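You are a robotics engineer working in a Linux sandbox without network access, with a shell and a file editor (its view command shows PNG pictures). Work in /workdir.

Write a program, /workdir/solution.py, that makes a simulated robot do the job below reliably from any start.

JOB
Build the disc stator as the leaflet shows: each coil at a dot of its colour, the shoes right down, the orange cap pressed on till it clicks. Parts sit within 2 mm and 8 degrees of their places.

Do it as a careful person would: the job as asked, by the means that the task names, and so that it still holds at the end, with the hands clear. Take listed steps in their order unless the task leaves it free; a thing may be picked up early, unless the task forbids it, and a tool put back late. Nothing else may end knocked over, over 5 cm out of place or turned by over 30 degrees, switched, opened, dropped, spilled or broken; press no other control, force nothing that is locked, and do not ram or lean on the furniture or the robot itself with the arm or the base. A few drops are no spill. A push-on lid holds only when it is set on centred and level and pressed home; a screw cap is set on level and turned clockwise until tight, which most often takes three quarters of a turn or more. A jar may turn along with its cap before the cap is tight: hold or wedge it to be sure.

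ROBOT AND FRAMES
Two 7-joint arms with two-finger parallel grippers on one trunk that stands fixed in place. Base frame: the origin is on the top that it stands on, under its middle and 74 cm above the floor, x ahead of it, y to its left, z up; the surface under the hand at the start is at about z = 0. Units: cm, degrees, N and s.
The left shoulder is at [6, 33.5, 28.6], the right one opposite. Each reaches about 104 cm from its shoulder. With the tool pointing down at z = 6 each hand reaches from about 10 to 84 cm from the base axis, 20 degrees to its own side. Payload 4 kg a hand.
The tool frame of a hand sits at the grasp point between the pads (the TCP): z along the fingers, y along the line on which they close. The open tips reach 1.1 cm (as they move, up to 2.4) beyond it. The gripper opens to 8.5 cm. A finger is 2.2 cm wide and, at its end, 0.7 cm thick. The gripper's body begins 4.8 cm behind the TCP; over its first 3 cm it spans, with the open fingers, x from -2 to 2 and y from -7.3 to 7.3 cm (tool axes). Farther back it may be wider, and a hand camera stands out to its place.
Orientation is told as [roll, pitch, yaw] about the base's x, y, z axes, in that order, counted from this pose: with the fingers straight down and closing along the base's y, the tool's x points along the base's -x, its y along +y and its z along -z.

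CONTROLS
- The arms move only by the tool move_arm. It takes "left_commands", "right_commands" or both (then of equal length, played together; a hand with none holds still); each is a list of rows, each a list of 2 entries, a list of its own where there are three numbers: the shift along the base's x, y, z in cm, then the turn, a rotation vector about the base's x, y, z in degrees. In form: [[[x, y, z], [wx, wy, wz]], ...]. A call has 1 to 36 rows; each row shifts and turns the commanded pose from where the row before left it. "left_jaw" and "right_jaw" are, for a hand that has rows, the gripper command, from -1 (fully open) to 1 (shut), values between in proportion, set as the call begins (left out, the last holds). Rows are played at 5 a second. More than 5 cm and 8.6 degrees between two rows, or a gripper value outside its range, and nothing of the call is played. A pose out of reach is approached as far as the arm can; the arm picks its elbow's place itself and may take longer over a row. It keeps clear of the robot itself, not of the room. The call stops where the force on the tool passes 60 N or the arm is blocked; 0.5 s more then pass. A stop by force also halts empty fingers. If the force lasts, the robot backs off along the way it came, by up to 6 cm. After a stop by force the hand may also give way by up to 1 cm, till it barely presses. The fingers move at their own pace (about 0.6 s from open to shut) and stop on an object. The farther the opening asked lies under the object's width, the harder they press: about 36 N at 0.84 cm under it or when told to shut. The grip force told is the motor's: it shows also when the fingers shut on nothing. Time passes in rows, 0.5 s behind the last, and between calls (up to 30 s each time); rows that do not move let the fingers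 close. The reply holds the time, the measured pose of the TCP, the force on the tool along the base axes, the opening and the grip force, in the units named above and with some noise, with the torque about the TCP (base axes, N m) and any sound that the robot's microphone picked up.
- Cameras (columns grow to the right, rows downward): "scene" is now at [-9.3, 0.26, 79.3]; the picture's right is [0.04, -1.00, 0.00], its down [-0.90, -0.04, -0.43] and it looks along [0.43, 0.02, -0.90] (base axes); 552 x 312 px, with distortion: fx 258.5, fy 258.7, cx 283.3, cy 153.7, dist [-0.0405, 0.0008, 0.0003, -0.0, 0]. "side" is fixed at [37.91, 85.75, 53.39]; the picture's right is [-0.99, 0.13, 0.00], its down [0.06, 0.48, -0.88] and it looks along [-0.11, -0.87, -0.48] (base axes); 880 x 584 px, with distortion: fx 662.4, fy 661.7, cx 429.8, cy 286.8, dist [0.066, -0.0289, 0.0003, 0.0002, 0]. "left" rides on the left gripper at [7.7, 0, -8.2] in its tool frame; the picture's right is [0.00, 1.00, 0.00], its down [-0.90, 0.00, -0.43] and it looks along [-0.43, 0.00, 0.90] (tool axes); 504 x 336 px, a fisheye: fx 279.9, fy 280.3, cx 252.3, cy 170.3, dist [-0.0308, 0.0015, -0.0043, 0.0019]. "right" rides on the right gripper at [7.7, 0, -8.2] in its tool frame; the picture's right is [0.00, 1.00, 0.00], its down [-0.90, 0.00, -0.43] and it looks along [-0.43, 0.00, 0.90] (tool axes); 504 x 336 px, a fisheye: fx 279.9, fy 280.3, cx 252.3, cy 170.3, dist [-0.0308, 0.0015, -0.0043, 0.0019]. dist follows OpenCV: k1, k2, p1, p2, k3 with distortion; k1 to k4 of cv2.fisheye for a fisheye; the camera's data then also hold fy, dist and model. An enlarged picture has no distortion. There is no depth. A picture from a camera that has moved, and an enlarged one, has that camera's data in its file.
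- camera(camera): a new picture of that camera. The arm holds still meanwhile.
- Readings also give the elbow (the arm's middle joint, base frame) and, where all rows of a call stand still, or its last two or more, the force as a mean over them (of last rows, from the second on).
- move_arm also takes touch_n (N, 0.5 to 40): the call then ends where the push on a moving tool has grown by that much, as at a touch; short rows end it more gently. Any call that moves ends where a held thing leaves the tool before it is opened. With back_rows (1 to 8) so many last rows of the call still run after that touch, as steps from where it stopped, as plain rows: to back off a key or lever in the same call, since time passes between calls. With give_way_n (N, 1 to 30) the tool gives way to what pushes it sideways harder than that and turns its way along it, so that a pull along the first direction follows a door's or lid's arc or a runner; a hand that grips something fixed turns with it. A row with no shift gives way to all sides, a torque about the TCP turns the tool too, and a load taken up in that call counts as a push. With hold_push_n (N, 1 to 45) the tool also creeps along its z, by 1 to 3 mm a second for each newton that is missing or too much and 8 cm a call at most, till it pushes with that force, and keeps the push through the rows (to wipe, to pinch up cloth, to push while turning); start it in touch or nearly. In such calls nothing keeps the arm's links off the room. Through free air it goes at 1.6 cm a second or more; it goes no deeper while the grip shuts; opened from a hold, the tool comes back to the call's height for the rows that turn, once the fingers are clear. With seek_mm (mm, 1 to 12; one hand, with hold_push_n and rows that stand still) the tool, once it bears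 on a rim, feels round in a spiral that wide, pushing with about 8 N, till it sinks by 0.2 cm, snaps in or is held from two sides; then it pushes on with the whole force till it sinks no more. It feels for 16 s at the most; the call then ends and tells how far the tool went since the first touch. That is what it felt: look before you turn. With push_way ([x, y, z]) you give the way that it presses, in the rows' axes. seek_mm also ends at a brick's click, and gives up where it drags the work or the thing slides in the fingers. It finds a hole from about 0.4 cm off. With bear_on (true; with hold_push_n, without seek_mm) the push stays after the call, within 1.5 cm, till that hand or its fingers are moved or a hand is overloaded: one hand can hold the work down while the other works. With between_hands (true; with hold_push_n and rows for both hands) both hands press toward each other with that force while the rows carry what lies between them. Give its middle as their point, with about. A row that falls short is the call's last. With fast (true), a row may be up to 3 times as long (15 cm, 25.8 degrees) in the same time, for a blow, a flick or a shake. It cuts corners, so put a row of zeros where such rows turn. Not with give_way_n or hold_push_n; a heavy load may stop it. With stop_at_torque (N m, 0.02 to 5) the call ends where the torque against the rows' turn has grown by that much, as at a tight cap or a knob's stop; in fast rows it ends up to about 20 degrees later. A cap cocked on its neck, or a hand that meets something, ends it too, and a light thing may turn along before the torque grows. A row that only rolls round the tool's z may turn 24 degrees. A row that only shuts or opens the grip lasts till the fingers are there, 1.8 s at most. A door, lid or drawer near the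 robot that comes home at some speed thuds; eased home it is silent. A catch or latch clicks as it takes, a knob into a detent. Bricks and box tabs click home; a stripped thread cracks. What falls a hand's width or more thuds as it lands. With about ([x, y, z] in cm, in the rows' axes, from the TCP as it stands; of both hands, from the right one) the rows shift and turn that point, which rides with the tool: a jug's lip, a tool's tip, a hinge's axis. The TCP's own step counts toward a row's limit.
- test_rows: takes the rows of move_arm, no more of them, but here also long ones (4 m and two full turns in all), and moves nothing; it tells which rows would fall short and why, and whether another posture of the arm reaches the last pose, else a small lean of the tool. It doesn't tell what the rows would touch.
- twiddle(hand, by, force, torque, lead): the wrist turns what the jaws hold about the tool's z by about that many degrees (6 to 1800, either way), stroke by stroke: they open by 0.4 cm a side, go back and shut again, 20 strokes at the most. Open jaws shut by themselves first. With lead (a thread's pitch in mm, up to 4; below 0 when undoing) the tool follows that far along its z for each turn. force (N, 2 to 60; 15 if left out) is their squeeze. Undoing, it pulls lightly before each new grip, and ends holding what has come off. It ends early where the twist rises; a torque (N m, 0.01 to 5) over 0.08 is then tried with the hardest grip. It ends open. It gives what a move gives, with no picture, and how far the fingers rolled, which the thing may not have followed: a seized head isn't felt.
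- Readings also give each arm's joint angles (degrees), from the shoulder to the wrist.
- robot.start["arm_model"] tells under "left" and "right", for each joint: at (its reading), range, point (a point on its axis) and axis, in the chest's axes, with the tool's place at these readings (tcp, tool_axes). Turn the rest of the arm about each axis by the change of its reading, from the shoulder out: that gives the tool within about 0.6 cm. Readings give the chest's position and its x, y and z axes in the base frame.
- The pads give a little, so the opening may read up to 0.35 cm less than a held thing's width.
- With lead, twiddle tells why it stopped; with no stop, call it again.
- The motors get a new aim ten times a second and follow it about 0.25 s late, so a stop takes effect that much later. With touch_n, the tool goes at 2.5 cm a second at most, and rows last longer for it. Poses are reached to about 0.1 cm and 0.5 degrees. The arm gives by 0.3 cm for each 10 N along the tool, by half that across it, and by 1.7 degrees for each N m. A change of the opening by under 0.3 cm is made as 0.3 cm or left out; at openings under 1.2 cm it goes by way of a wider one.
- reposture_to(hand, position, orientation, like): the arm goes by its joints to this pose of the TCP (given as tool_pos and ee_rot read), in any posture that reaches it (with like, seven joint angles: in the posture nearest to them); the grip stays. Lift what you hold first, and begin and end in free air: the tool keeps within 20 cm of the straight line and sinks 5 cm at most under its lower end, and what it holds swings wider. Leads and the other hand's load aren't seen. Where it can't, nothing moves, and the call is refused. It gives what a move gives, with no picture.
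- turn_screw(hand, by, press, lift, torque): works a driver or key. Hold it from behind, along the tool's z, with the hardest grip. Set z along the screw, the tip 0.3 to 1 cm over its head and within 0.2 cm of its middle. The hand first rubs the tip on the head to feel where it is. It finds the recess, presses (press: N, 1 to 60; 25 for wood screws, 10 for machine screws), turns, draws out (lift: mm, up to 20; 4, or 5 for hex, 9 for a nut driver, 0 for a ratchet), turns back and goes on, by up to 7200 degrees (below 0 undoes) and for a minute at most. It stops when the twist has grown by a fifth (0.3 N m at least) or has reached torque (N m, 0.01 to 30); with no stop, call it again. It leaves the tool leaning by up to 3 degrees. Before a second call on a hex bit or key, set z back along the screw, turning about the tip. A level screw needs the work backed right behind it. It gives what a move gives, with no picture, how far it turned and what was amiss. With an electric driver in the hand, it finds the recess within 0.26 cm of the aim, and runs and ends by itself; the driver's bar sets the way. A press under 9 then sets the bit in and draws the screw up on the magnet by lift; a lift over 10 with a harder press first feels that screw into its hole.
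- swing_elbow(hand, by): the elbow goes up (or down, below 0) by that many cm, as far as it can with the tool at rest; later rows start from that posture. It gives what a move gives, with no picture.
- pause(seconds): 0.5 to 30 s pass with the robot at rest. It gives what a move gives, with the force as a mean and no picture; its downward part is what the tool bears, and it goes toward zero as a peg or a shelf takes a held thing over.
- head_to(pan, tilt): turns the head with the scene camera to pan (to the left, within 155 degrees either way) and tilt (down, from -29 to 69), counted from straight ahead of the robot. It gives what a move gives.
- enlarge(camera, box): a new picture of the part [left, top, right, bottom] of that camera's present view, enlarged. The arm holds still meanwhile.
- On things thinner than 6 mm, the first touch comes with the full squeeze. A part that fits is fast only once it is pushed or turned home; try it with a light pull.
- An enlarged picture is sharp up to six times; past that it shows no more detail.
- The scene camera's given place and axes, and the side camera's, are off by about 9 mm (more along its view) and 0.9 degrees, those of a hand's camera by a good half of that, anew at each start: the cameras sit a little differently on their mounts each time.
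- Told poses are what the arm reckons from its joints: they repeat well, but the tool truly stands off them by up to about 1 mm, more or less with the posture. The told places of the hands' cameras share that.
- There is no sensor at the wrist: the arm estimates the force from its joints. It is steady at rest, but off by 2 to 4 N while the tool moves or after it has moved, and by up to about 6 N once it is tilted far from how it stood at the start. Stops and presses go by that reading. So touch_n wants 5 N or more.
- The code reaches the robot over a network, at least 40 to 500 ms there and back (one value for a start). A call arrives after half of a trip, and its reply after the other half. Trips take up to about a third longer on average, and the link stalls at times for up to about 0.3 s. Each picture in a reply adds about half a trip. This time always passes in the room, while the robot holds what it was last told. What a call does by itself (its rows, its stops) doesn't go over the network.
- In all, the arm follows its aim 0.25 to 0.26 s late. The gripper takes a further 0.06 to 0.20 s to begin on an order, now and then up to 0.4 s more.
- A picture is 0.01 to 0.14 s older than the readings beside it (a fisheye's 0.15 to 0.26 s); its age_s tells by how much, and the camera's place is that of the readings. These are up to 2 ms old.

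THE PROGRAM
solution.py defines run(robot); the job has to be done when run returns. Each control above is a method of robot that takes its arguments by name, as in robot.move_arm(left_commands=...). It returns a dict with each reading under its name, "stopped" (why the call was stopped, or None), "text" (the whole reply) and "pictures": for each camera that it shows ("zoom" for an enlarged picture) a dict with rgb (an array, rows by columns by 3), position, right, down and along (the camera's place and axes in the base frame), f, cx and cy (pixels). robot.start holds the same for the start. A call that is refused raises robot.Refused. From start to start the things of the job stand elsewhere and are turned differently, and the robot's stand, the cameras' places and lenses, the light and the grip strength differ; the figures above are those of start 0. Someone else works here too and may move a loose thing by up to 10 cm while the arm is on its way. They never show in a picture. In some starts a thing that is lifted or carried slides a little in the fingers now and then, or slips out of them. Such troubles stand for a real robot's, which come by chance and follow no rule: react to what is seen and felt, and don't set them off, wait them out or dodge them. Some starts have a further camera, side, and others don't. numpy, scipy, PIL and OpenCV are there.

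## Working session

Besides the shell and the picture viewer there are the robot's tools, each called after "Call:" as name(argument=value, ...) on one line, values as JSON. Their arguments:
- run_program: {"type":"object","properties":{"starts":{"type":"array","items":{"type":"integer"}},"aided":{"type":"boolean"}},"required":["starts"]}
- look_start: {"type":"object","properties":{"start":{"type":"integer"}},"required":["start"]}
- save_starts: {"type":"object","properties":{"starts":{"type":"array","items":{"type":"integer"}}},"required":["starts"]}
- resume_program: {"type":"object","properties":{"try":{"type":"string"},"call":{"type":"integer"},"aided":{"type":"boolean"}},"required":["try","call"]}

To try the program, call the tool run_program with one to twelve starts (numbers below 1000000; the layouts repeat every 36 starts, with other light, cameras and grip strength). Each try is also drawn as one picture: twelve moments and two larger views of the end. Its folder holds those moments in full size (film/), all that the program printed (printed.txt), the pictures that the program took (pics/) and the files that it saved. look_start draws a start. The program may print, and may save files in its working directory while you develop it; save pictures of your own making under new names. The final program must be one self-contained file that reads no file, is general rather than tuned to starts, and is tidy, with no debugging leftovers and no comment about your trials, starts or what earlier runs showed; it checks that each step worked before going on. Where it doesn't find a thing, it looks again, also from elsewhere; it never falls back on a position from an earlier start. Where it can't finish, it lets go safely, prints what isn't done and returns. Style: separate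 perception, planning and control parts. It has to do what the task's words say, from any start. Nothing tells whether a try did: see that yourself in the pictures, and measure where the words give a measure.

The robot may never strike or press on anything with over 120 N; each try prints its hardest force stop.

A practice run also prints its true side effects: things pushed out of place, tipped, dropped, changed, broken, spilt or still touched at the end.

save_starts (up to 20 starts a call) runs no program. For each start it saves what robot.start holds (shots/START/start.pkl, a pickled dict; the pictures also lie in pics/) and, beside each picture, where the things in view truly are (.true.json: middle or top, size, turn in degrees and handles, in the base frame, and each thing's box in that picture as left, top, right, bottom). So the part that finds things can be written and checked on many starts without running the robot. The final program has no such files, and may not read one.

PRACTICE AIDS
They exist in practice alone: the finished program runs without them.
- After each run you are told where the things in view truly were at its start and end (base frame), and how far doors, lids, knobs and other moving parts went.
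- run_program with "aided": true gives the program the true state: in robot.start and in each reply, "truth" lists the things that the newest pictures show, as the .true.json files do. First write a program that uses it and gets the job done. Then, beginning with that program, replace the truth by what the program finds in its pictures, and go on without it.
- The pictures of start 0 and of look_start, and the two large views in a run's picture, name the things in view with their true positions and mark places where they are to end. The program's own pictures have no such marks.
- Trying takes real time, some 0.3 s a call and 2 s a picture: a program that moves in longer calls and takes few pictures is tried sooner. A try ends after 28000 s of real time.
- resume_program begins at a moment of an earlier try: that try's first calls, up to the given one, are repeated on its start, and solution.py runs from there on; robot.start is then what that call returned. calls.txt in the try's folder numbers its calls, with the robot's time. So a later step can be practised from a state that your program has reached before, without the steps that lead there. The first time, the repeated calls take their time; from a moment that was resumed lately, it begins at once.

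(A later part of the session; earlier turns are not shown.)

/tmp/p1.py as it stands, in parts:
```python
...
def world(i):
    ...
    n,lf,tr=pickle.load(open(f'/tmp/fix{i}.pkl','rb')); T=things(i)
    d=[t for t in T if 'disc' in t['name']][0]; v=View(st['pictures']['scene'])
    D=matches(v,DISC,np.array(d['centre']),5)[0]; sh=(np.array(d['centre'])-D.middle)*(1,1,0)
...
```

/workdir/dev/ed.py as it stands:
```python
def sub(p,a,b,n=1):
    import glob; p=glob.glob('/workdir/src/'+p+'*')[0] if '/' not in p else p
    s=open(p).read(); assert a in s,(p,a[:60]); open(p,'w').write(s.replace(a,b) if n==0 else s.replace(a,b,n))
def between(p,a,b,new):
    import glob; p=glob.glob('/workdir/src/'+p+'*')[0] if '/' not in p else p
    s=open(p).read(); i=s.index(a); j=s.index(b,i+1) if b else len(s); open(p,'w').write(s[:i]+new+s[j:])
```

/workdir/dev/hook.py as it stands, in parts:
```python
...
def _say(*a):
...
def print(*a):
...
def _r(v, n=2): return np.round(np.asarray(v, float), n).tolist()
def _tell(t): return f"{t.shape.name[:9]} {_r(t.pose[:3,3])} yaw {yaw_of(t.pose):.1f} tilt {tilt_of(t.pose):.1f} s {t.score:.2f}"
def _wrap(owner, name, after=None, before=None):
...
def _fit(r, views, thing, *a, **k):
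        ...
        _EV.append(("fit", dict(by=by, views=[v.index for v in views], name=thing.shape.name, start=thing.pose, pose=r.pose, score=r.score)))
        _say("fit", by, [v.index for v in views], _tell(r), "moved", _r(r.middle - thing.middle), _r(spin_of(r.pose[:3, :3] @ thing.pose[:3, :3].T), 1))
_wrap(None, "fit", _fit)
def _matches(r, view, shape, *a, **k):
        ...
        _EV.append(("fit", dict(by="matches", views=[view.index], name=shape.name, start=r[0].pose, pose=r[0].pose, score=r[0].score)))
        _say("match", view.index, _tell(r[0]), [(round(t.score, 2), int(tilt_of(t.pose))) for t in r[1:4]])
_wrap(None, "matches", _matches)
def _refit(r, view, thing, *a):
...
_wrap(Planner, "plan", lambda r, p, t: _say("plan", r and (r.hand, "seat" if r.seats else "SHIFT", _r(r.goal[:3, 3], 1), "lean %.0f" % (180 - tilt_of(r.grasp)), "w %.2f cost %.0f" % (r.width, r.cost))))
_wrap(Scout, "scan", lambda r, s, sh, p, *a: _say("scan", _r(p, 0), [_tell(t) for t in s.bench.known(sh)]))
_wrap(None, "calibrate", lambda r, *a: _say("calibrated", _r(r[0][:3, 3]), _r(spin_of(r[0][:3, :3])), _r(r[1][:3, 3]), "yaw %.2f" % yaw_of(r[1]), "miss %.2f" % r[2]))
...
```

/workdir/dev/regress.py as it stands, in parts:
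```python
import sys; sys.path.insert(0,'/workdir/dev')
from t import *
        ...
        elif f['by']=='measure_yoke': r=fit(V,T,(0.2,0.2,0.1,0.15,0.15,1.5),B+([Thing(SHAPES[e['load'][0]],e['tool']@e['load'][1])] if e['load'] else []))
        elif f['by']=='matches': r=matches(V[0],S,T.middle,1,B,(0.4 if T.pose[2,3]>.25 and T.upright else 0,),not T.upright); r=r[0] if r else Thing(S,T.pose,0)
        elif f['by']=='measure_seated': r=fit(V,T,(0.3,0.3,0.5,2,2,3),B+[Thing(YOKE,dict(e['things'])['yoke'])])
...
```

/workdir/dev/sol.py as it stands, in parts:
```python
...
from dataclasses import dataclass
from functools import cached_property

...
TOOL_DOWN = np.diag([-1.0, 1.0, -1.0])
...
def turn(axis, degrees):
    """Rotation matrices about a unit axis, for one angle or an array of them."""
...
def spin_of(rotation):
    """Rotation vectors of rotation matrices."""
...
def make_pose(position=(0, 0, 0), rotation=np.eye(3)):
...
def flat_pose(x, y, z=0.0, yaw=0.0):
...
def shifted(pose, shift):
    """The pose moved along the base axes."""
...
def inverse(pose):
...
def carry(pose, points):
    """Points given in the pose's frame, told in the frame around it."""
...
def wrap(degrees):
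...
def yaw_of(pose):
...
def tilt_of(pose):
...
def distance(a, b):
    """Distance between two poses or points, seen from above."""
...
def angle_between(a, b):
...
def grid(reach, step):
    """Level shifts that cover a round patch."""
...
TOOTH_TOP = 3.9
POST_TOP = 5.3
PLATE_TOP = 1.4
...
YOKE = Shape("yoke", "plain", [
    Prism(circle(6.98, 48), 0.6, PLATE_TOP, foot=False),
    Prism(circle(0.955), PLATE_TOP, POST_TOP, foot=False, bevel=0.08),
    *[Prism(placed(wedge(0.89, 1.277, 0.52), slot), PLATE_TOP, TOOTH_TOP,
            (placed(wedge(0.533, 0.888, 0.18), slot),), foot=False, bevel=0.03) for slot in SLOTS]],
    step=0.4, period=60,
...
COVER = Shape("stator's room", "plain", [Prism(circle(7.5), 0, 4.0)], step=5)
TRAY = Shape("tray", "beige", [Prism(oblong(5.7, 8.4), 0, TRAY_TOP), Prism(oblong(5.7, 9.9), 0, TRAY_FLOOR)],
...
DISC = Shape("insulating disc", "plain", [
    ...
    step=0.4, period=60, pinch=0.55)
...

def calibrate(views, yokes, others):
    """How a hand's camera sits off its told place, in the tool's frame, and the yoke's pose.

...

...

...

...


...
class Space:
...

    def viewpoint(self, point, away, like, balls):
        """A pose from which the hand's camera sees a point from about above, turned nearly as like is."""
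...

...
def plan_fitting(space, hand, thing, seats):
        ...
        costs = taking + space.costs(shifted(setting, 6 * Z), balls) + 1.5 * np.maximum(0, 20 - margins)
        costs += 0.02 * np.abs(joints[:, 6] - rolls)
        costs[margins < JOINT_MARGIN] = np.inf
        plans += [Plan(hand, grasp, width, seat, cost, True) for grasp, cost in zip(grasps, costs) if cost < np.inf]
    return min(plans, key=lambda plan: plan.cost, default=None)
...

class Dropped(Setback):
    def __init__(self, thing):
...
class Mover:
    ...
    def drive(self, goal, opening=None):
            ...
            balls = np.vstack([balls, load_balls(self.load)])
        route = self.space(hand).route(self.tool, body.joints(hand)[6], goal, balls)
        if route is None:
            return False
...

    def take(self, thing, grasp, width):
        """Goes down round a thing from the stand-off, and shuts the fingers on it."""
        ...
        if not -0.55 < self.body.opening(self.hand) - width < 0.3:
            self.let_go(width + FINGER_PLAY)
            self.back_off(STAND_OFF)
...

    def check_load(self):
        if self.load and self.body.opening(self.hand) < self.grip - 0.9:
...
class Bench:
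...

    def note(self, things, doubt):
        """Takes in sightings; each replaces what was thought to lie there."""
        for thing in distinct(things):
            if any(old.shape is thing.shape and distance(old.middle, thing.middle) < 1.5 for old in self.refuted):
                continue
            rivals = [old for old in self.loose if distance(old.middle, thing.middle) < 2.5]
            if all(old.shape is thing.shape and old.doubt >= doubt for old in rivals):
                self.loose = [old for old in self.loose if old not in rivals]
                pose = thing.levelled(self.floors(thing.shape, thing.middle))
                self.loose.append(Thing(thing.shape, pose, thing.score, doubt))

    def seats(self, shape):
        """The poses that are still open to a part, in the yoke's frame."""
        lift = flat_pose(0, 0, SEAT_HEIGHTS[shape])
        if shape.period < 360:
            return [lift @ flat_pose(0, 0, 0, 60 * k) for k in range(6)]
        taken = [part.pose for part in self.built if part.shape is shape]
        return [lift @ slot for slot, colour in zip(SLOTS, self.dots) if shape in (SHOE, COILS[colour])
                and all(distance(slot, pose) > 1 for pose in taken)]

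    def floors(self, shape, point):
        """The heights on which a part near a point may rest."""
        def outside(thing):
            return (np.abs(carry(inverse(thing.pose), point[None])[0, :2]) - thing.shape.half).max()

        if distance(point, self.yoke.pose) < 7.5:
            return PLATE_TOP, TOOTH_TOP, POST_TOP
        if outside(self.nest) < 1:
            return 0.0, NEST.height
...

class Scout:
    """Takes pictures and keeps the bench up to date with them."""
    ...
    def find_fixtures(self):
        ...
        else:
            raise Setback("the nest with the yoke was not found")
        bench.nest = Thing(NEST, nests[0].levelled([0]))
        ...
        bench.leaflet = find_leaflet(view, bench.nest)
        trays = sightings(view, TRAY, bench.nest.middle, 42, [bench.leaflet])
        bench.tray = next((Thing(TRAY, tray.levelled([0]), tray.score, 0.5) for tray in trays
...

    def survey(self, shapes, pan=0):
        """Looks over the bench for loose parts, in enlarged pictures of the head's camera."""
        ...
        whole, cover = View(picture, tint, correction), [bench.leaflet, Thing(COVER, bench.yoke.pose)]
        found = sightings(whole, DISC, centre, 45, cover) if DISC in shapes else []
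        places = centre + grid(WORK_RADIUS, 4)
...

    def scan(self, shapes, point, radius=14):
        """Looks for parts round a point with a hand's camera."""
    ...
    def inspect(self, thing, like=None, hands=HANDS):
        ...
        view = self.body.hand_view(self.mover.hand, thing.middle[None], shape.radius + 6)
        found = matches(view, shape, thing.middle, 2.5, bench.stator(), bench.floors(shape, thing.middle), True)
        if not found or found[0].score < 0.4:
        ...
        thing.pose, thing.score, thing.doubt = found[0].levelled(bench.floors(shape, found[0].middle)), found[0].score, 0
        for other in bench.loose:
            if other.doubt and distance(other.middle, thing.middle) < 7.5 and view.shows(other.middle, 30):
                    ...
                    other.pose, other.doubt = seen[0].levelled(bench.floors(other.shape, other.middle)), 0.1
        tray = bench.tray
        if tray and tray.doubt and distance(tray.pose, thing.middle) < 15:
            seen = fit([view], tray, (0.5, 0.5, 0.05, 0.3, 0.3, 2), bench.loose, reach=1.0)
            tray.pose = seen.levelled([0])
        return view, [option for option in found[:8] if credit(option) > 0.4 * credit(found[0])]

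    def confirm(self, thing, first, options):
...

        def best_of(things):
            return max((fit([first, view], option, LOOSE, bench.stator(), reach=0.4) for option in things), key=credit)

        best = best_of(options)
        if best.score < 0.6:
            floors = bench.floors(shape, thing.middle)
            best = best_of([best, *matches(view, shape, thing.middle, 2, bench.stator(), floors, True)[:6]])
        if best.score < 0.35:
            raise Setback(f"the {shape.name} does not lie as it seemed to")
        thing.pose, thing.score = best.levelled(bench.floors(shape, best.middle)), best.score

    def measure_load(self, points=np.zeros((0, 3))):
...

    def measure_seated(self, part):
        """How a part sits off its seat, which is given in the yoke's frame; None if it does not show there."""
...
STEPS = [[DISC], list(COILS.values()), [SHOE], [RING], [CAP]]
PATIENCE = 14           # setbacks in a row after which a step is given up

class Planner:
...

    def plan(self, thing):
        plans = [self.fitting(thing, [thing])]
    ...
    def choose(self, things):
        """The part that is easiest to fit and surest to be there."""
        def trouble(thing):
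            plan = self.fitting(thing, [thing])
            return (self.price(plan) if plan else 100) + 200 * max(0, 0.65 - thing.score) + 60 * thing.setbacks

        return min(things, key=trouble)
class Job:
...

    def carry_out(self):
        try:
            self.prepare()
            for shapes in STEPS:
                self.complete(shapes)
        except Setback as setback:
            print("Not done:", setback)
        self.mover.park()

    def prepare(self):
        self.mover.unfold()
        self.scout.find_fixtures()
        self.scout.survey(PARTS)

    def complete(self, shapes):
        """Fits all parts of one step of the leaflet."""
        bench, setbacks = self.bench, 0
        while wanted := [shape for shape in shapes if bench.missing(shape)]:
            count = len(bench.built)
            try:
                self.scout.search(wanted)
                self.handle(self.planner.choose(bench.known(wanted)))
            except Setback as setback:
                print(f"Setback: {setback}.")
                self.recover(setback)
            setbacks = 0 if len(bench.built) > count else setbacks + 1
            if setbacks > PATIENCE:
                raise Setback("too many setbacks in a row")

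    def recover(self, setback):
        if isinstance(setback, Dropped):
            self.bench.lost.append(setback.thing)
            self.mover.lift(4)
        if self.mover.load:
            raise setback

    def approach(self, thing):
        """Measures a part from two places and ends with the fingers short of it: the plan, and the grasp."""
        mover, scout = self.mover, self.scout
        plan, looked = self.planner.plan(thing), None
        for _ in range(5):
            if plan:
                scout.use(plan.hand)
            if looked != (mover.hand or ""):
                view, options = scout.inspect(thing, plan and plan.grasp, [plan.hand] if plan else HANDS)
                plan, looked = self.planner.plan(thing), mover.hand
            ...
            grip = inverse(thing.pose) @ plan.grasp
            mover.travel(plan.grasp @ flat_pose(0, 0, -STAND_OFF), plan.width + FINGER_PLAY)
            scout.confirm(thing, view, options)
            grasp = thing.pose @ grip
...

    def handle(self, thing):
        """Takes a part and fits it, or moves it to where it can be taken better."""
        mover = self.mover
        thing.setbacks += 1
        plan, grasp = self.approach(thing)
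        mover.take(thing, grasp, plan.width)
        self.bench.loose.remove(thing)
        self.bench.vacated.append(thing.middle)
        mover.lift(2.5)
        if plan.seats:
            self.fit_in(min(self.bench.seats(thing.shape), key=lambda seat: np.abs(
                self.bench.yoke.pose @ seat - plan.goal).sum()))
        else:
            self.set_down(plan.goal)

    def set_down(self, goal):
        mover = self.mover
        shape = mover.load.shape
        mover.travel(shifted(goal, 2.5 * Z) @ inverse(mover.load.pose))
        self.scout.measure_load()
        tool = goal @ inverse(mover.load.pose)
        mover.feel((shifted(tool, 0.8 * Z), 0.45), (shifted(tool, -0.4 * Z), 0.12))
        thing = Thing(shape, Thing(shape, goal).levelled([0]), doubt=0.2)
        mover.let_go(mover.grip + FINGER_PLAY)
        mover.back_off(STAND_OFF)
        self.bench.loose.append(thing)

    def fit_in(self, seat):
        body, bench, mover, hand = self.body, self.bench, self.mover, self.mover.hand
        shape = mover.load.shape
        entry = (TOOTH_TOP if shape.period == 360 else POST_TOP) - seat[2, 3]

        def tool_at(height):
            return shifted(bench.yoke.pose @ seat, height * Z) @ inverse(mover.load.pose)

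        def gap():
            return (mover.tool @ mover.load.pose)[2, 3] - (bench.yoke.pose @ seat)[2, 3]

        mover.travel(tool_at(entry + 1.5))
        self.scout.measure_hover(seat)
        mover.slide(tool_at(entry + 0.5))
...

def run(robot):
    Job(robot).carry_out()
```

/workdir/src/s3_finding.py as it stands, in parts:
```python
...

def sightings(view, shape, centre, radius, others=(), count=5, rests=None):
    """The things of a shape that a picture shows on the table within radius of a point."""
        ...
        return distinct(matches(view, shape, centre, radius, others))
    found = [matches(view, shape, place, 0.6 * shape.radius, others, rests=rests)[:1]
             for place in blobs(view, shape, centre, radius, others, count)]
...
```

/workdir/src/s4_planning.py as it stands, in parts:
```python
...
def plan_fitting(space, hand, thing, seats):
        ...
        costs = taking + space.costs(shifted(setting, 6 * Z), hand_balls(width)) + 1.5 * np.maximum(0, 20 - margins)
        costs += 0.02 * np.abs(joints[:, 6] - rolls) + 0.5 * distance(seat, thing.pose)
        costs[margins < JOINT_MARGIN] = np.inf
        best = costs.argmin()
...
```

```bash
cd /workdir && cat > /tmp/e.py <<'E'
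import sys; sys.path.insert(0,'/workdir/dev')
from ed import *
sub('s4','''        costs += 0.02 * np.abs(joints[:, 6] - rolls) + 0.5 * distance(seat, thing.pose)
''','''        costs += 0.02 * np.abs(joints[:, 6] - rolls)
        costs += 0.5 * (distance(seat, thing.pose) - min(distance(other, thing.pose) for other in seats))
''')
# ---- control
sub('s5','''        route = self.space(hand).route(self.tool, body.joints(hand)[6], goal, balls)
''','''        below = [thing for thing in (self.bench.yoke, self.bench.tray) if thing and self.load]
        route = self.space(hand).route(self.tool, body.joints(hand)[6], goal, balls, below)
''')
sub('s5','''    def take(self, thing, grasp, width):''','''    def take(self, thing, grasp, width, play):''')
sub('s5','self.let_go(width + FINGER_PLAY)','self.let_go(width + play)')
sub('s5','''    def check_load(self):''','''    def press(self, force):
        """Pushes along the tool with a force, and tells whether something clicked."""
        self.body.stay(self.hand, 5, hold_push_n=force)
        self.check_load()
        return "click" in self.body.reading["text"]

    def check_load(self):''')
# ---- bench
between('s6','    def note(self','    def seats(','''    def note(self, things, doubt):
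        """Takes in sightings; each replaces what was thought to lie there, and the weakest of too many is dropped."""
        for thing in distinct(things):
            if any(old.shape is thing.shape and distance(old.middle, thing.middle) < 1.5 for old in self.refuted):
                continue
            rivals = [old for old in self.loose if np.linalg.norm(old.middle - thing.middle) < 2.2]
            if all(old.doubt >= doubt if old.shape is thing.shape else old.score < thing.score for old in rivals):
                self.loose = [old for old in self.loose if old not in rivals]
                pose = thing.levelled(self.floors(thing.shape, thing.middle))
                self.loose.append(Thing(thing.shape, pose, thing.score, doubt))
            if len(self.known([thing.shape])) > self.missing(thing.shape):
                self.loose.remove(min(self.known([thing.shape]), key=lambda thing: thing.score))

    def refute(self, thing):
        self.loose.remove(thing)
        self.refuted.append(thing)

    def on_stator(self, point):
        return distance(point, self.yoke.pose) < 7.5

    def seat_near(self, thing):
        """The open seat that a part lies in or right above, if there is one."""
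        pose = inverse(self.yoke.pose) @ thing.pose
        return next((seat for seat in self.seats(thing.shape) if distance(seat, pose) < 0.4 and tilt_of(pose) < 10
                     and (not thing.shape.period or abs(wrap(yaw_of(pose) - yaw_of(seat))) < 8)), None)

''')
sub('s6','''        if distance(point, self.yoke.pose) < 7.5:
            return PLATE_TOP, TOOTH_TOP, POST_TOP
''','''        if self.on_stator(point):
            top = POST_TOP if shape.period < 360 else TOOTH_TOP + 0.7 * (self.missing(SHOE) < 6)
            return sorted({SEAT_HEIGHTS[shape], TOOTH_TOP, top})
''')
# ---- scout
between('s7','        trays = sightings(view, TRAY','    def survey','''        self.find_tray(view, bench.nest.middle, 42, 0.5)

    def find_tray(self, view, centre, radius, doubt):
        bench = self.bench
        for tray in sightings(view, TRAY, centre, radius, [bench.leaflet]):
            least = bench.tray.score - 0.2 * bench.tray.doubt if bench.tray else 0.4
            if tray.score > least and distance(tray.pose, bench.nest.pose) > 12:
                bench.tray = Thing(TRAY, tray.levelled([0]), tray.score, doubt)

''')
between('s7','        found = sightings(whole, DISC','    def viewpoint','''        found = sightings(whole, DISC, centre, 45, cover)[:1] if DISC in shapes else []
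        cover += found
        places = centre + grid(WORK_RADIUS, 4)
        for box in tiles(whole.project(places[whole.clear(places, cover)]), whole.size):
            view = View(self.body.picture("scene", box), tint, correction)
            corners = view.on_level(view.size * np.array([(0, 0), (0, 1), (1, 0), (1, 1)]), 0)
            middle = corners.mean(0)
            radius = min(40, np.linalg.norm(corners - middle, axis=1).max())
            for shape in shapes:
                if shape is not DISC:
                    found += sightings(view, shape, middle, radius, cover, 8 if shape is SHOE else 3,
                                       shape.rests if shape is SHOE or bench.built else None)
        bench.note([thing for thing in found
                    if thing.score > PLAUSIBLE and distance(thing.middle, centre) < WORK_RADIUS], 0.6)

''')
between('s7','    def scan(self','    def calibrate','''    def scan(self, shapes, point, twist=0, radius=14):
        """Looks for parts on the table round a point with a hand's camera, turned by twist from how it stands."""
        bench = self.bench
        like = make_pose(rotation=turn(Z, twist)) @ self.mover.tool if twist and self.mover.hand else None
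        self.look_at(point * (1, 1, 0), 27, like, 8.5)
        view = self.body.hand_view(self.mover.hand, point[None] * (1, 1, 0), radius + 2)
        if SHOE in shapes and (not bench.tray or bench.tray.doubt > 0.1):
            self.find_tray(view, point, radius, 0.1)
        cover = [bench.leaflet, Thing(COVER, bench.yoke.pose)]
        for shape in shapes:
            found = sightings(view, shape, point, radius, cover, 9 if shape is SHOE else 4, shape.rests)
            if twist and len(bench.known([shape])) < bench.missing(shape):
                found += sightings(view, shape, point, radius, cover, 3, shape.leanings, PROPPED)
            bench.note([thing for thing in found if thing.score > PLAUSIBLE], 0.3)

    def scan_stator(self, shapes, twist=0):
        """Looks for parts that lie on the stator but are not built in."""
        bench, centre = self.bench, self.bench.yoke.middle
        like = make_pose(rotation=turn(Z, twist)) @ self.mover.tool if self.mover.hand else None
        self.look_at(centre, 24, like, 8.5)
        view = self.body.hand_view(self.mover.hand, centre[None], 11)
        for shape in shapes:
            places, reach = ([centre], 9) if shape is DISC else (blobs(view, shape, centre, 10, (), 9, 3.0), 2)
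            places = [place for place in places
                      if all(part.shape is not shape or distance(part.middle, place) > 1 for part in bench.stator())]
            found = sum((self.identify(view, shape, place, reach)[:1] for place in places[:3]), [])
            bench.note([thing for thing in found if thing.score > PLAUSIBLE], 0.3)

    def identify(self, view, shape, point, reach):
        """Ways in which a loose part may lie near a point, the best first."""
        bench, found = self.bench, []
        floors, stator = bench.floors(shape, point), bench.stator()
        for rests, slack in ((shape.rests, LOOSE if bench.on_stator(point) else RESTING), (shape.leanings, PROPPED)):
            found += [thing for thing in matches(view, shape, point, reach, stator, floors, rests, slack)
                      if all(np.linalg.norm(part.middle - thing.middle) > 1 for part in stator if part.shape is shape)]
            if any(thing.score > 0.55 for thing in found):
                break
        return sorted(found, key=credit, reverse=True)

    def look_for(self, thing):
        """Looks for a part near where it was last seen or held."""
        bench, shapes = self.bench, [thing.shape]
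        before = [known.middle for known in bench.known(shapes)]
        for twist in (0, 120):
            if distance(thing.middle, bench.yoke.pose) < 14:
                self.scan_stator(shapes, twist)
            self.scan(shapes, thing.middle, twist)
            if any(known.score > 0.45 and all(distance(known.middle, old) > 2 for old in before)
                   for known in bench.known(shapes)):
                return

    def search(self, shapes):
        """Looks farther and farther afield till a part of one of these shapes is known."""
        bench = self.bench

        def round_about(centre, reach, twist=0):
            places = centre + grid(reach, 17)
            places = places[np.argsort(np.linalg.norm(places - centre, axis=1))]
            return [partial(self.scan, shapes, place, twist) for place in places]

        looks = round_about(bench.tray.middle, 26) if SHOE in shapes and bench.tray else []
        looks += [partial(self.survey, shapes, pan) for pan in (0, 35, -35)]
        looks += [partial(self.scan_stator, shapes), *round_about(bench.yoke.middle, 52), bench.refuted.clear]
        looks += [partial(self.scan_stator, shapes, 120), *round_about(bench.yoke.middle + (8, 8, 0), 52, 90)]
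        for look in looks:
            if bench.known(shapes):
                return
            with contextlib.suppress(Setback):
                look()
        if not bench.known(shapes):
            raise Failure(f"no {' or '.join(shape.name for shape in shapes)} was found")

''')
between('s7','        found = matches(view, shape, thing.middle, 2.5','        for other in bench.loose','''        found = self.identify(view, shape, thing.middle, 2.5)
        if not found or found[0].score < PLAUSIBLE:
            bench.refute(thing)
            bench.lost += [thing] * (thing.score > 0.5)
            raise Setback(f"the {shape.name} is not where it was")
        thing.pose, thing.score, thing.doubt = found[0].levelled(bench.floors(shape, found[0].middle)), found[0].score, 0
''')
between('s7','        tray = bench.tray\n','        return view, [option','')
between('s7','        def best_of(things)','        thing.pose, thing.score = best','''        def best_of(things):
            views, stator = [first, view], bench.stator()
            return max((judged(views, fit(views, option, PROPPED, stator, reach=0.4), stator) for option in things),
                       key=credit)

        best = best_of(options)
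        if best.score < 0.5:
            best = best_of([best, *self.identify(view, shape, thing.middle, 2)[:6]])
        if best.score < 0.28:
            raise Setback(f"the {shape.name} does not lie as it seemed to")
''')
between('s7','    def measure_seated',None,'''    def measure_seated(self, shape, seat):
        """A part as it shows at its seat, from where the hand is."""
        bench = self.bench
        view = self.body.hand_view(self.mover.hand, carry(bench.yoke.pose, YOKE.corners), 0.5)
        self.measure_yoke(view, [Thing(shape, bench.yoke.pose @ seat)])
        others = [bench.yoke, *bench.stator()]
        tries = [Thing(shape, shifted(bench.yoke.pose @ seat, height * Z)) for height in (0, 0.6, 1.2, 2.0)]
        found = [judged([view], fit([view], thing, (0.15, 0.15, 0.5, 2, 2, 3), others), others) for thing in tries]
        return max(found, key=lambda thing: thing.score)


''')
sub('s7','class Scout:','PLAUSIBLE = 0.34        # the least score at which a sighting is taken in\n\n\nclass Scout:')
sub('s7','raise Setback("the nest with','raise Failure("the nest with')
sub('s3','count=5, rests=None):','count=5, rests=None, slack=RESTING):')
sub('s3','others, rests=rests)[:1]','others, rests=rests, slack=slack)[:1]')
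sub('s0','from functools import cached_property','from functools import cached_property, partial')
sub('s5','class Dropped(Setback):','''class Failure(Exception):
    """The job cannot be finished."""


class Dropped(Setback):''')
# ---- job
sub('s8','PATIENCE = 14           # setbacks in a row after which a step is given up','PATIENCE = 30           # rounds without progress after which the job is given up')
sub('s8','''            return (self.price(plan) if plan else 100) + 200 * max(0, 0.65 - thing.score) + 60 * thing.setbacks
''','''            doubt = 200 * max(0, 0.55 - thing.score) + 60 * thing.setbacks
            return (self.price(plan) if plan else 100) + doubt - 250 * self.bench.on_stator(thing.middle)
''')
sub('s8','"""The part that is easiest to fit and surest to be there."""','"""A part that is in the way on the stator, or else the one that is easiest to fit and surest to be there."""')
sub('s8','''    def plan(self, thing):''','''    def laying(self):
        """Where to set the held part down."""
        mover = self.mover
        thing = Thing(mover.load.shape, mover.tool @ mover.load.pose)
        goal, cost = plan_laying(mover.space(mover.hand), thing, mover.tool, mover.grip, *self.free_spots(thing, 20))
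        if cost == np.inf:
            raise Failure(f"there is no place to set the {thing.shape.name} down")
        return goal

    def plan(self, thing):''')
between('s8','    def carry_out(self)','    def prepare','''    def carry_out(self):
        try:
            self.prepare()
            for shapes in STEPS:
                self.complete(shapes)
        except (Setback, Failure) as trouble:
            print(f"Stopped: {trouble}.")
        self.withdraw()
        missing = [f"{self.bench.missing(shape)} x {shape.name}" for shape in PARTS if self.bench.missing(shape)]
        print(f"Not fitted: {', '.join(missing)}." if missing else "The stator is built.")

    def withdraw(self):
        """Puts down whatever is still held, and takes the hand clear."""
        mover = self.mover
        with contextlib.suppress(Setback):
            if mover.load:
                mover.feel((shifted(mover.tool, -mover.tool[2, 3] * Z), 0.45))
                mover.let_go(mover.grip + TIGHT_PLAY)
                mover.back_off(STAND_OFF)
        with contextlib.suppress(Setback):
            mover.park()

''')
between('s8','    def complete(self','    def approach','''    def complete(self, shapes):
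        """Fits all parts of one step of the leaflet."""
        bench, rounds = self.bench, 0
        if SHOE in shapes and (sites := [bench.tray] if bench.tray else bench.known(shapes)):
            with contextlib.suppress(Setback):
                self.scout.scan(shapes, sites[0].middle)
        while wanted := [shape for shape in shapes if bench.missing(shape)]:
            count = len(bench.built)
            try:
                self.advance(wanted)
            except Setback as setback:
                print(f"Trying again: {setback}.")
                if isinstance(setback, Dropped):
                    bench.lost.append(setback.thing)
                    self.mover.lift(4)
            rounds = 0 if len(bench.built) > count else rounds + 1
            if rounds > PATIENCE:
                raise Failure("too many setbacks in a row")

    def advance(self, wanted):
        """Does the next thing: frees the hand, looks for what went astray, or handles a part."""
        bench = self.bench
        if self.mover.load:
            self.set_down(self.planner.laying())
        elif bench.lost:
            self.scout.look_for(bench.lost.pop())
        else:
            self.scout.search(wanted)
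            self.handle(self.planner.choose(bench.known(wanted)))

''')
sub('s8','plan.width + FINGER_PLAY)\n            scout.confirm','plan.width + plan.play)\n            scout.confirm')
between('s8','    def handle(self','def run(robot)','''    def handle(self, thing):
        """Takes a part and fits it, or moves it to where it can be taken better."""
        bench, mover = self.bench, self.mover
        thing.setbacks += 1
        if thing.setbacks > 3 and thing.score < 0.5:
            return bench.refute(thing)
        seat = bench.seat_near(thing)
        if seat is not None and thing.setbacks % 2:
            self.scout.look_at(thing.middle, 17, opening=5.0)
            bench.loose.remove(thing)
            return self.settle(thing.shape, seat, thing.setbacks)
        plan, grasp = self.approach(thing)
        mover.take(thing, grasp, plan.width, plan.play)
        bench.loose.remove(thing)
        bench.vacated.append(thing.middle)
        mover.lift(max(2.5, bench.on_stator(thing.middle) * (POST_TOP + 1 - thing.pose[2, 3])))
        if not plan.seats:
            return self.set_down(plan.goal)
        seat = min(bench.seats(thing.shape), key=lambda seat: np.abs(bench.yoke.pose @ seat - plan.goal).sum())
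        self.fit_in(seat)
        return self.settle(thing.shape, seat)

    def set_down(self, goal):
        mover = self.mover
        shape = mover.load.shape
        mover.travel(shifted(goal, 2.5 * Z) @ inverse(mover.load.pose))
        self.scout.measure_load()
        tool = goal @ inverse(mover.load.pose)
        mover.feel((shifted(tool, 0.8 * Z), 0.45), (shifted(tool, -0.4 * Z), 0.12))
        mover.let_go(mover.grip + FINGER_PLAY)
        mover.back_off(STAND_OFF)
        self.bench.loose.append(Thing(shape, Thing(shape, goal).levelled([0]), doubt=0.2))

    def fit_in(self, seat):
        """Lines the held part up with its seat, lowers it by touch and lets go."""
        bench, mover = self.bench, self.mover
        shape = mover.load.shape
        entry = (TOOTH_TOP if shape.period == 360 else POST_TOP) - seat[2, 3]
        lowest, enough = {RING: (0.7, 0.95), CAP: (0.1, 0.8)}.get(shape, (-0.3, 0.3))

        def tool_at(height):
            return shifted(bench.yoke.pose @ seat, height * Z) @ inverse(mover.load.pose)

        def gap():
            return (mover.tool @ mover.load.pose)[2, 3] - (bench.yoke.pose @ seat)[2, 3]

        mover.travel(tool_at(entry + 1.5))
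        self.scout.measure_hover(seat)
        for attempt in range(4):
            mover.slide(tool_at(entry + 0.5))
            self.scout.measure_hover(seat)
            mover.feel((tool_at(entry + 0.3), 0.1), (tool_at(entry - 0.3), 0.1),
                       (tool_at(max(lowest + 0.05, 0.35)), 0.3), (tool_at(lowest), 0.12))
            print("GAP", shape.name, round(gap(), 2), "entry", round(entry, 2))
            if gap() > enough:
                mover.feel((shifted(mover.tool, (lowest - gap()) * Z), 0.12))
                print("GAP second", round(gap(), 2))
            if gap() > enough and attempt % 2:
                mover.wiggle()
                print("GAP after seek", round(gap(), 2))
            if gap() <= enough:
                mover.let_go(mover.grip + TIGHT_PLAY)
                return mover.lift(4.5)
            mover.lift(entry + 0.5 - gap(), 0.5)
        mover.lift(1.5)
        raise Setback(f"the {shape.name} does not go in")

    def push_home(self, shape, seat):
        """Presses a part down with the finger tips, and tells whether it clicked."""
        mover = self.mover
        opening = 0.0 if shape in (SHOE, CAP) else 2.2
        top = self.bench.yoke.pose @ seat @ flat_pose(0, 0, shape.height + finger_reach(opening))
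        poses = top @ make_pose(rotation=turn(Z, range(90, 450, 180 if shape.period == 360 else 15)) @ TOOL_DOWN)
        costs = mover.space(mover.hand).costs(shifted(poses, 4 * Z), hand_balls(opening))
        pose = poses[np.argmin(costs + [0.1 * angle_between(pose, mover.tool) for pose in poses])]
        mover.travel(shifted(pose, 3.5 * Z), opening)
        mover.feel((shifted(pose, 1.5 * Z), 0.45), (shifted(pose, -0.3 * Z), 0.2))
        print("GAP touch", round(mover.tool[2, 3] - pose[2, 3], 2))
        clicked = False
        for force in (15, 30, 45) if shape is CAP else (15,):
            clicked = mover.press(force)
            print("GAP press", force, clicked, round(mover.tool[2, 3] - pose[2, 3], 2))
            if clicked:
                break
        mover.slide(shifted(pose, 3.5 * Z), 1.5)
        mover.let_go(5.0)
        return clicked

    def settle(self, shape, seat, setbacks=0):
        """Makes sure that a part is right down in its seat; if it is not, it counts as loose again."""
        bench, pushed = self.bench, shape is CAP
        try:
            clicked = pushed and self.push_home(shape, seat)
            while True:
                part = self.scout.measure_seated(shape, seat)
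                offset = inverse(bench.yoke.pose @ seat) @ part.pose
                print("GAP seated", round(part.score, 2), offset[:3, 3].round(2), spin_of(offset[:3, :3]).round(1))
                if clicked or part.score > 0.3 and offset[2, 3] < 0.25 and tilt_of(offset) < 5:
                    return bench.built.append(Thing(shape, seat))
                if pushed or part.score < 0.3 or offset[2, 3] > 1.0:
                    raise Setback(f"the {shape.name} is not down in its seat")
                pushed, clicked = True, self.push_home(shape, seat)
        except Setback:
            bench.loose.append(Thing(shape, bench.yoke.pose @ seat, setbacks=setbacks))
            raise


''')
sub('s5','''    def check_load(self):''','''    def wiggle(self):
        """Feels round for the way in, with a light push."""
        self.body.stay(self.hand, 3, hold_push_n=10, seek_mm=2)
        self.check_load()

    def check_load(self):''')
sub('/workdir/dev/p1.py',"View(st['pictures']['scene'])","View(st['pictures']['scene'],tint_of(st['pictures']['scene']))")
sub('/workdir/dev/hook.py','_wrap(Scout, "scan", lambda r, s, sh, p, *a: _say("scan", _r(p, 0), [_tell(t) for t in s.bench.known(sh)]))','''_wrap(Scout, "scan", lambda r, s, sh, p, *a: _say("scan", _r(p, 0), [_tell(t) for t in s.bench.known(sh)], s.bench.tray and _tell(s.bench.tray)))
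_wrap(Scout, "scan_stator", lambda r, s, sh, *a: _say("scan_stator", [_tell(t) for t in s.bench.known(sh)]))
_wrap(Scout, "inspect", lambda r, s, t, *a: _say("inspected", r[0].index, _tell(t), [(round(float(o.score), 2), int(tilt_of(o.pose))) for o in r[1][:4]]))
_wrap(Scout, "confirm", lambda r, s, t, *a: _say("confirmed", _tell(t)))''')
sub('/workdir/dev/hook.py','''        _say("fit", by, [v.index''','''        if by == "measure_yoke": _say("fit", by, [v.index''')
sub('/workdir/dev/hook.py','''        _say("match", view.index, _tell(r[0]), [(round(t.score, 2), int(tilt_of(t.pose))) for t in r[1:4]])
''','')
sub('/workdir/dev/regress.py',",not T.upright); r=r[0]",",None if T.upright else S.rests); r=r[0]")
E
python /tmp/e.py && python -m pyflakes dev/sol.py 2>/dev/null; python dev/p1.py 1 2 12
```

```text
1 [24. 17.] <l insu 35,34 l7 c66>rrrr<r red  10,-1 l35 c46>r<l yell 12,-11 l0 c8>r<l blue 23,-17 l0 c1>r<r pole 26,50 l28 c41>r<r pole 26,44 l21 c34>r<r pole 26,39 l14 c28>r<l pole 12,54 l21 c26>r<r pole 20,44 l21 c47>r<r pole 20,39 l14 c40>rrr 15s
2 [24. 17.] <l insu 35,34 l7 c63>rrrrr<r red  11,5 l21 c32>r<l blue 20,-9 l0 c1>rl<l pole 26,44 l28 c40>r<r pole 26,39 l14 c27>r<l pole 11,53 l35 c32>r<r pole 20,44 l21 c46>r<r pole 20,39 l14 c40>r<l conn 13,-20 l7 c17>rr 13s
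12 [29. 22.] <l insu 40,38 l7 c39>rrrrrr<r yell 9,4 l35 c35>rll<l pole 31,44 l21 c34>r<l pole 24,61 l7 c144>r<r pole 25,50 l28 c39>r<r pole 25,44 l21 c33>rrr 9s
```

```bash
cd /workdir && ls && wc -l src/* && cat build.sh
```

```text
bak
build.sh
dev
lib_dev.py
pics
runs
shots
solution.py
src
start0
   101 src/s0_geometry.py
   291 src/s1_shapes.py
   287 src/s2_vision.py
   156 src/s3_finding.py
   351 src/s4_planning.py
   257 src/s5_control.py
    93 src/s6_bench.py
   259 src/s7_scout.py
   270 src/s8_job.py
  2065 total
#!/bin/bash
# build.sh        -> final solution.py ; build.sh dev [file...] -> with dev hooks appended
cd /workdir
cat src/s*.py > /tmp/sol.py
cp /tmp/sol.py dev/sol.py
if [ "$1" = dev ]; then shift; for f in "$@"; do printf '\n\n' >> /tmp/sol.py; cat dev/$f >> /tmp/sol.py; done; fi
cp /tmp/sol.py solution.py
```

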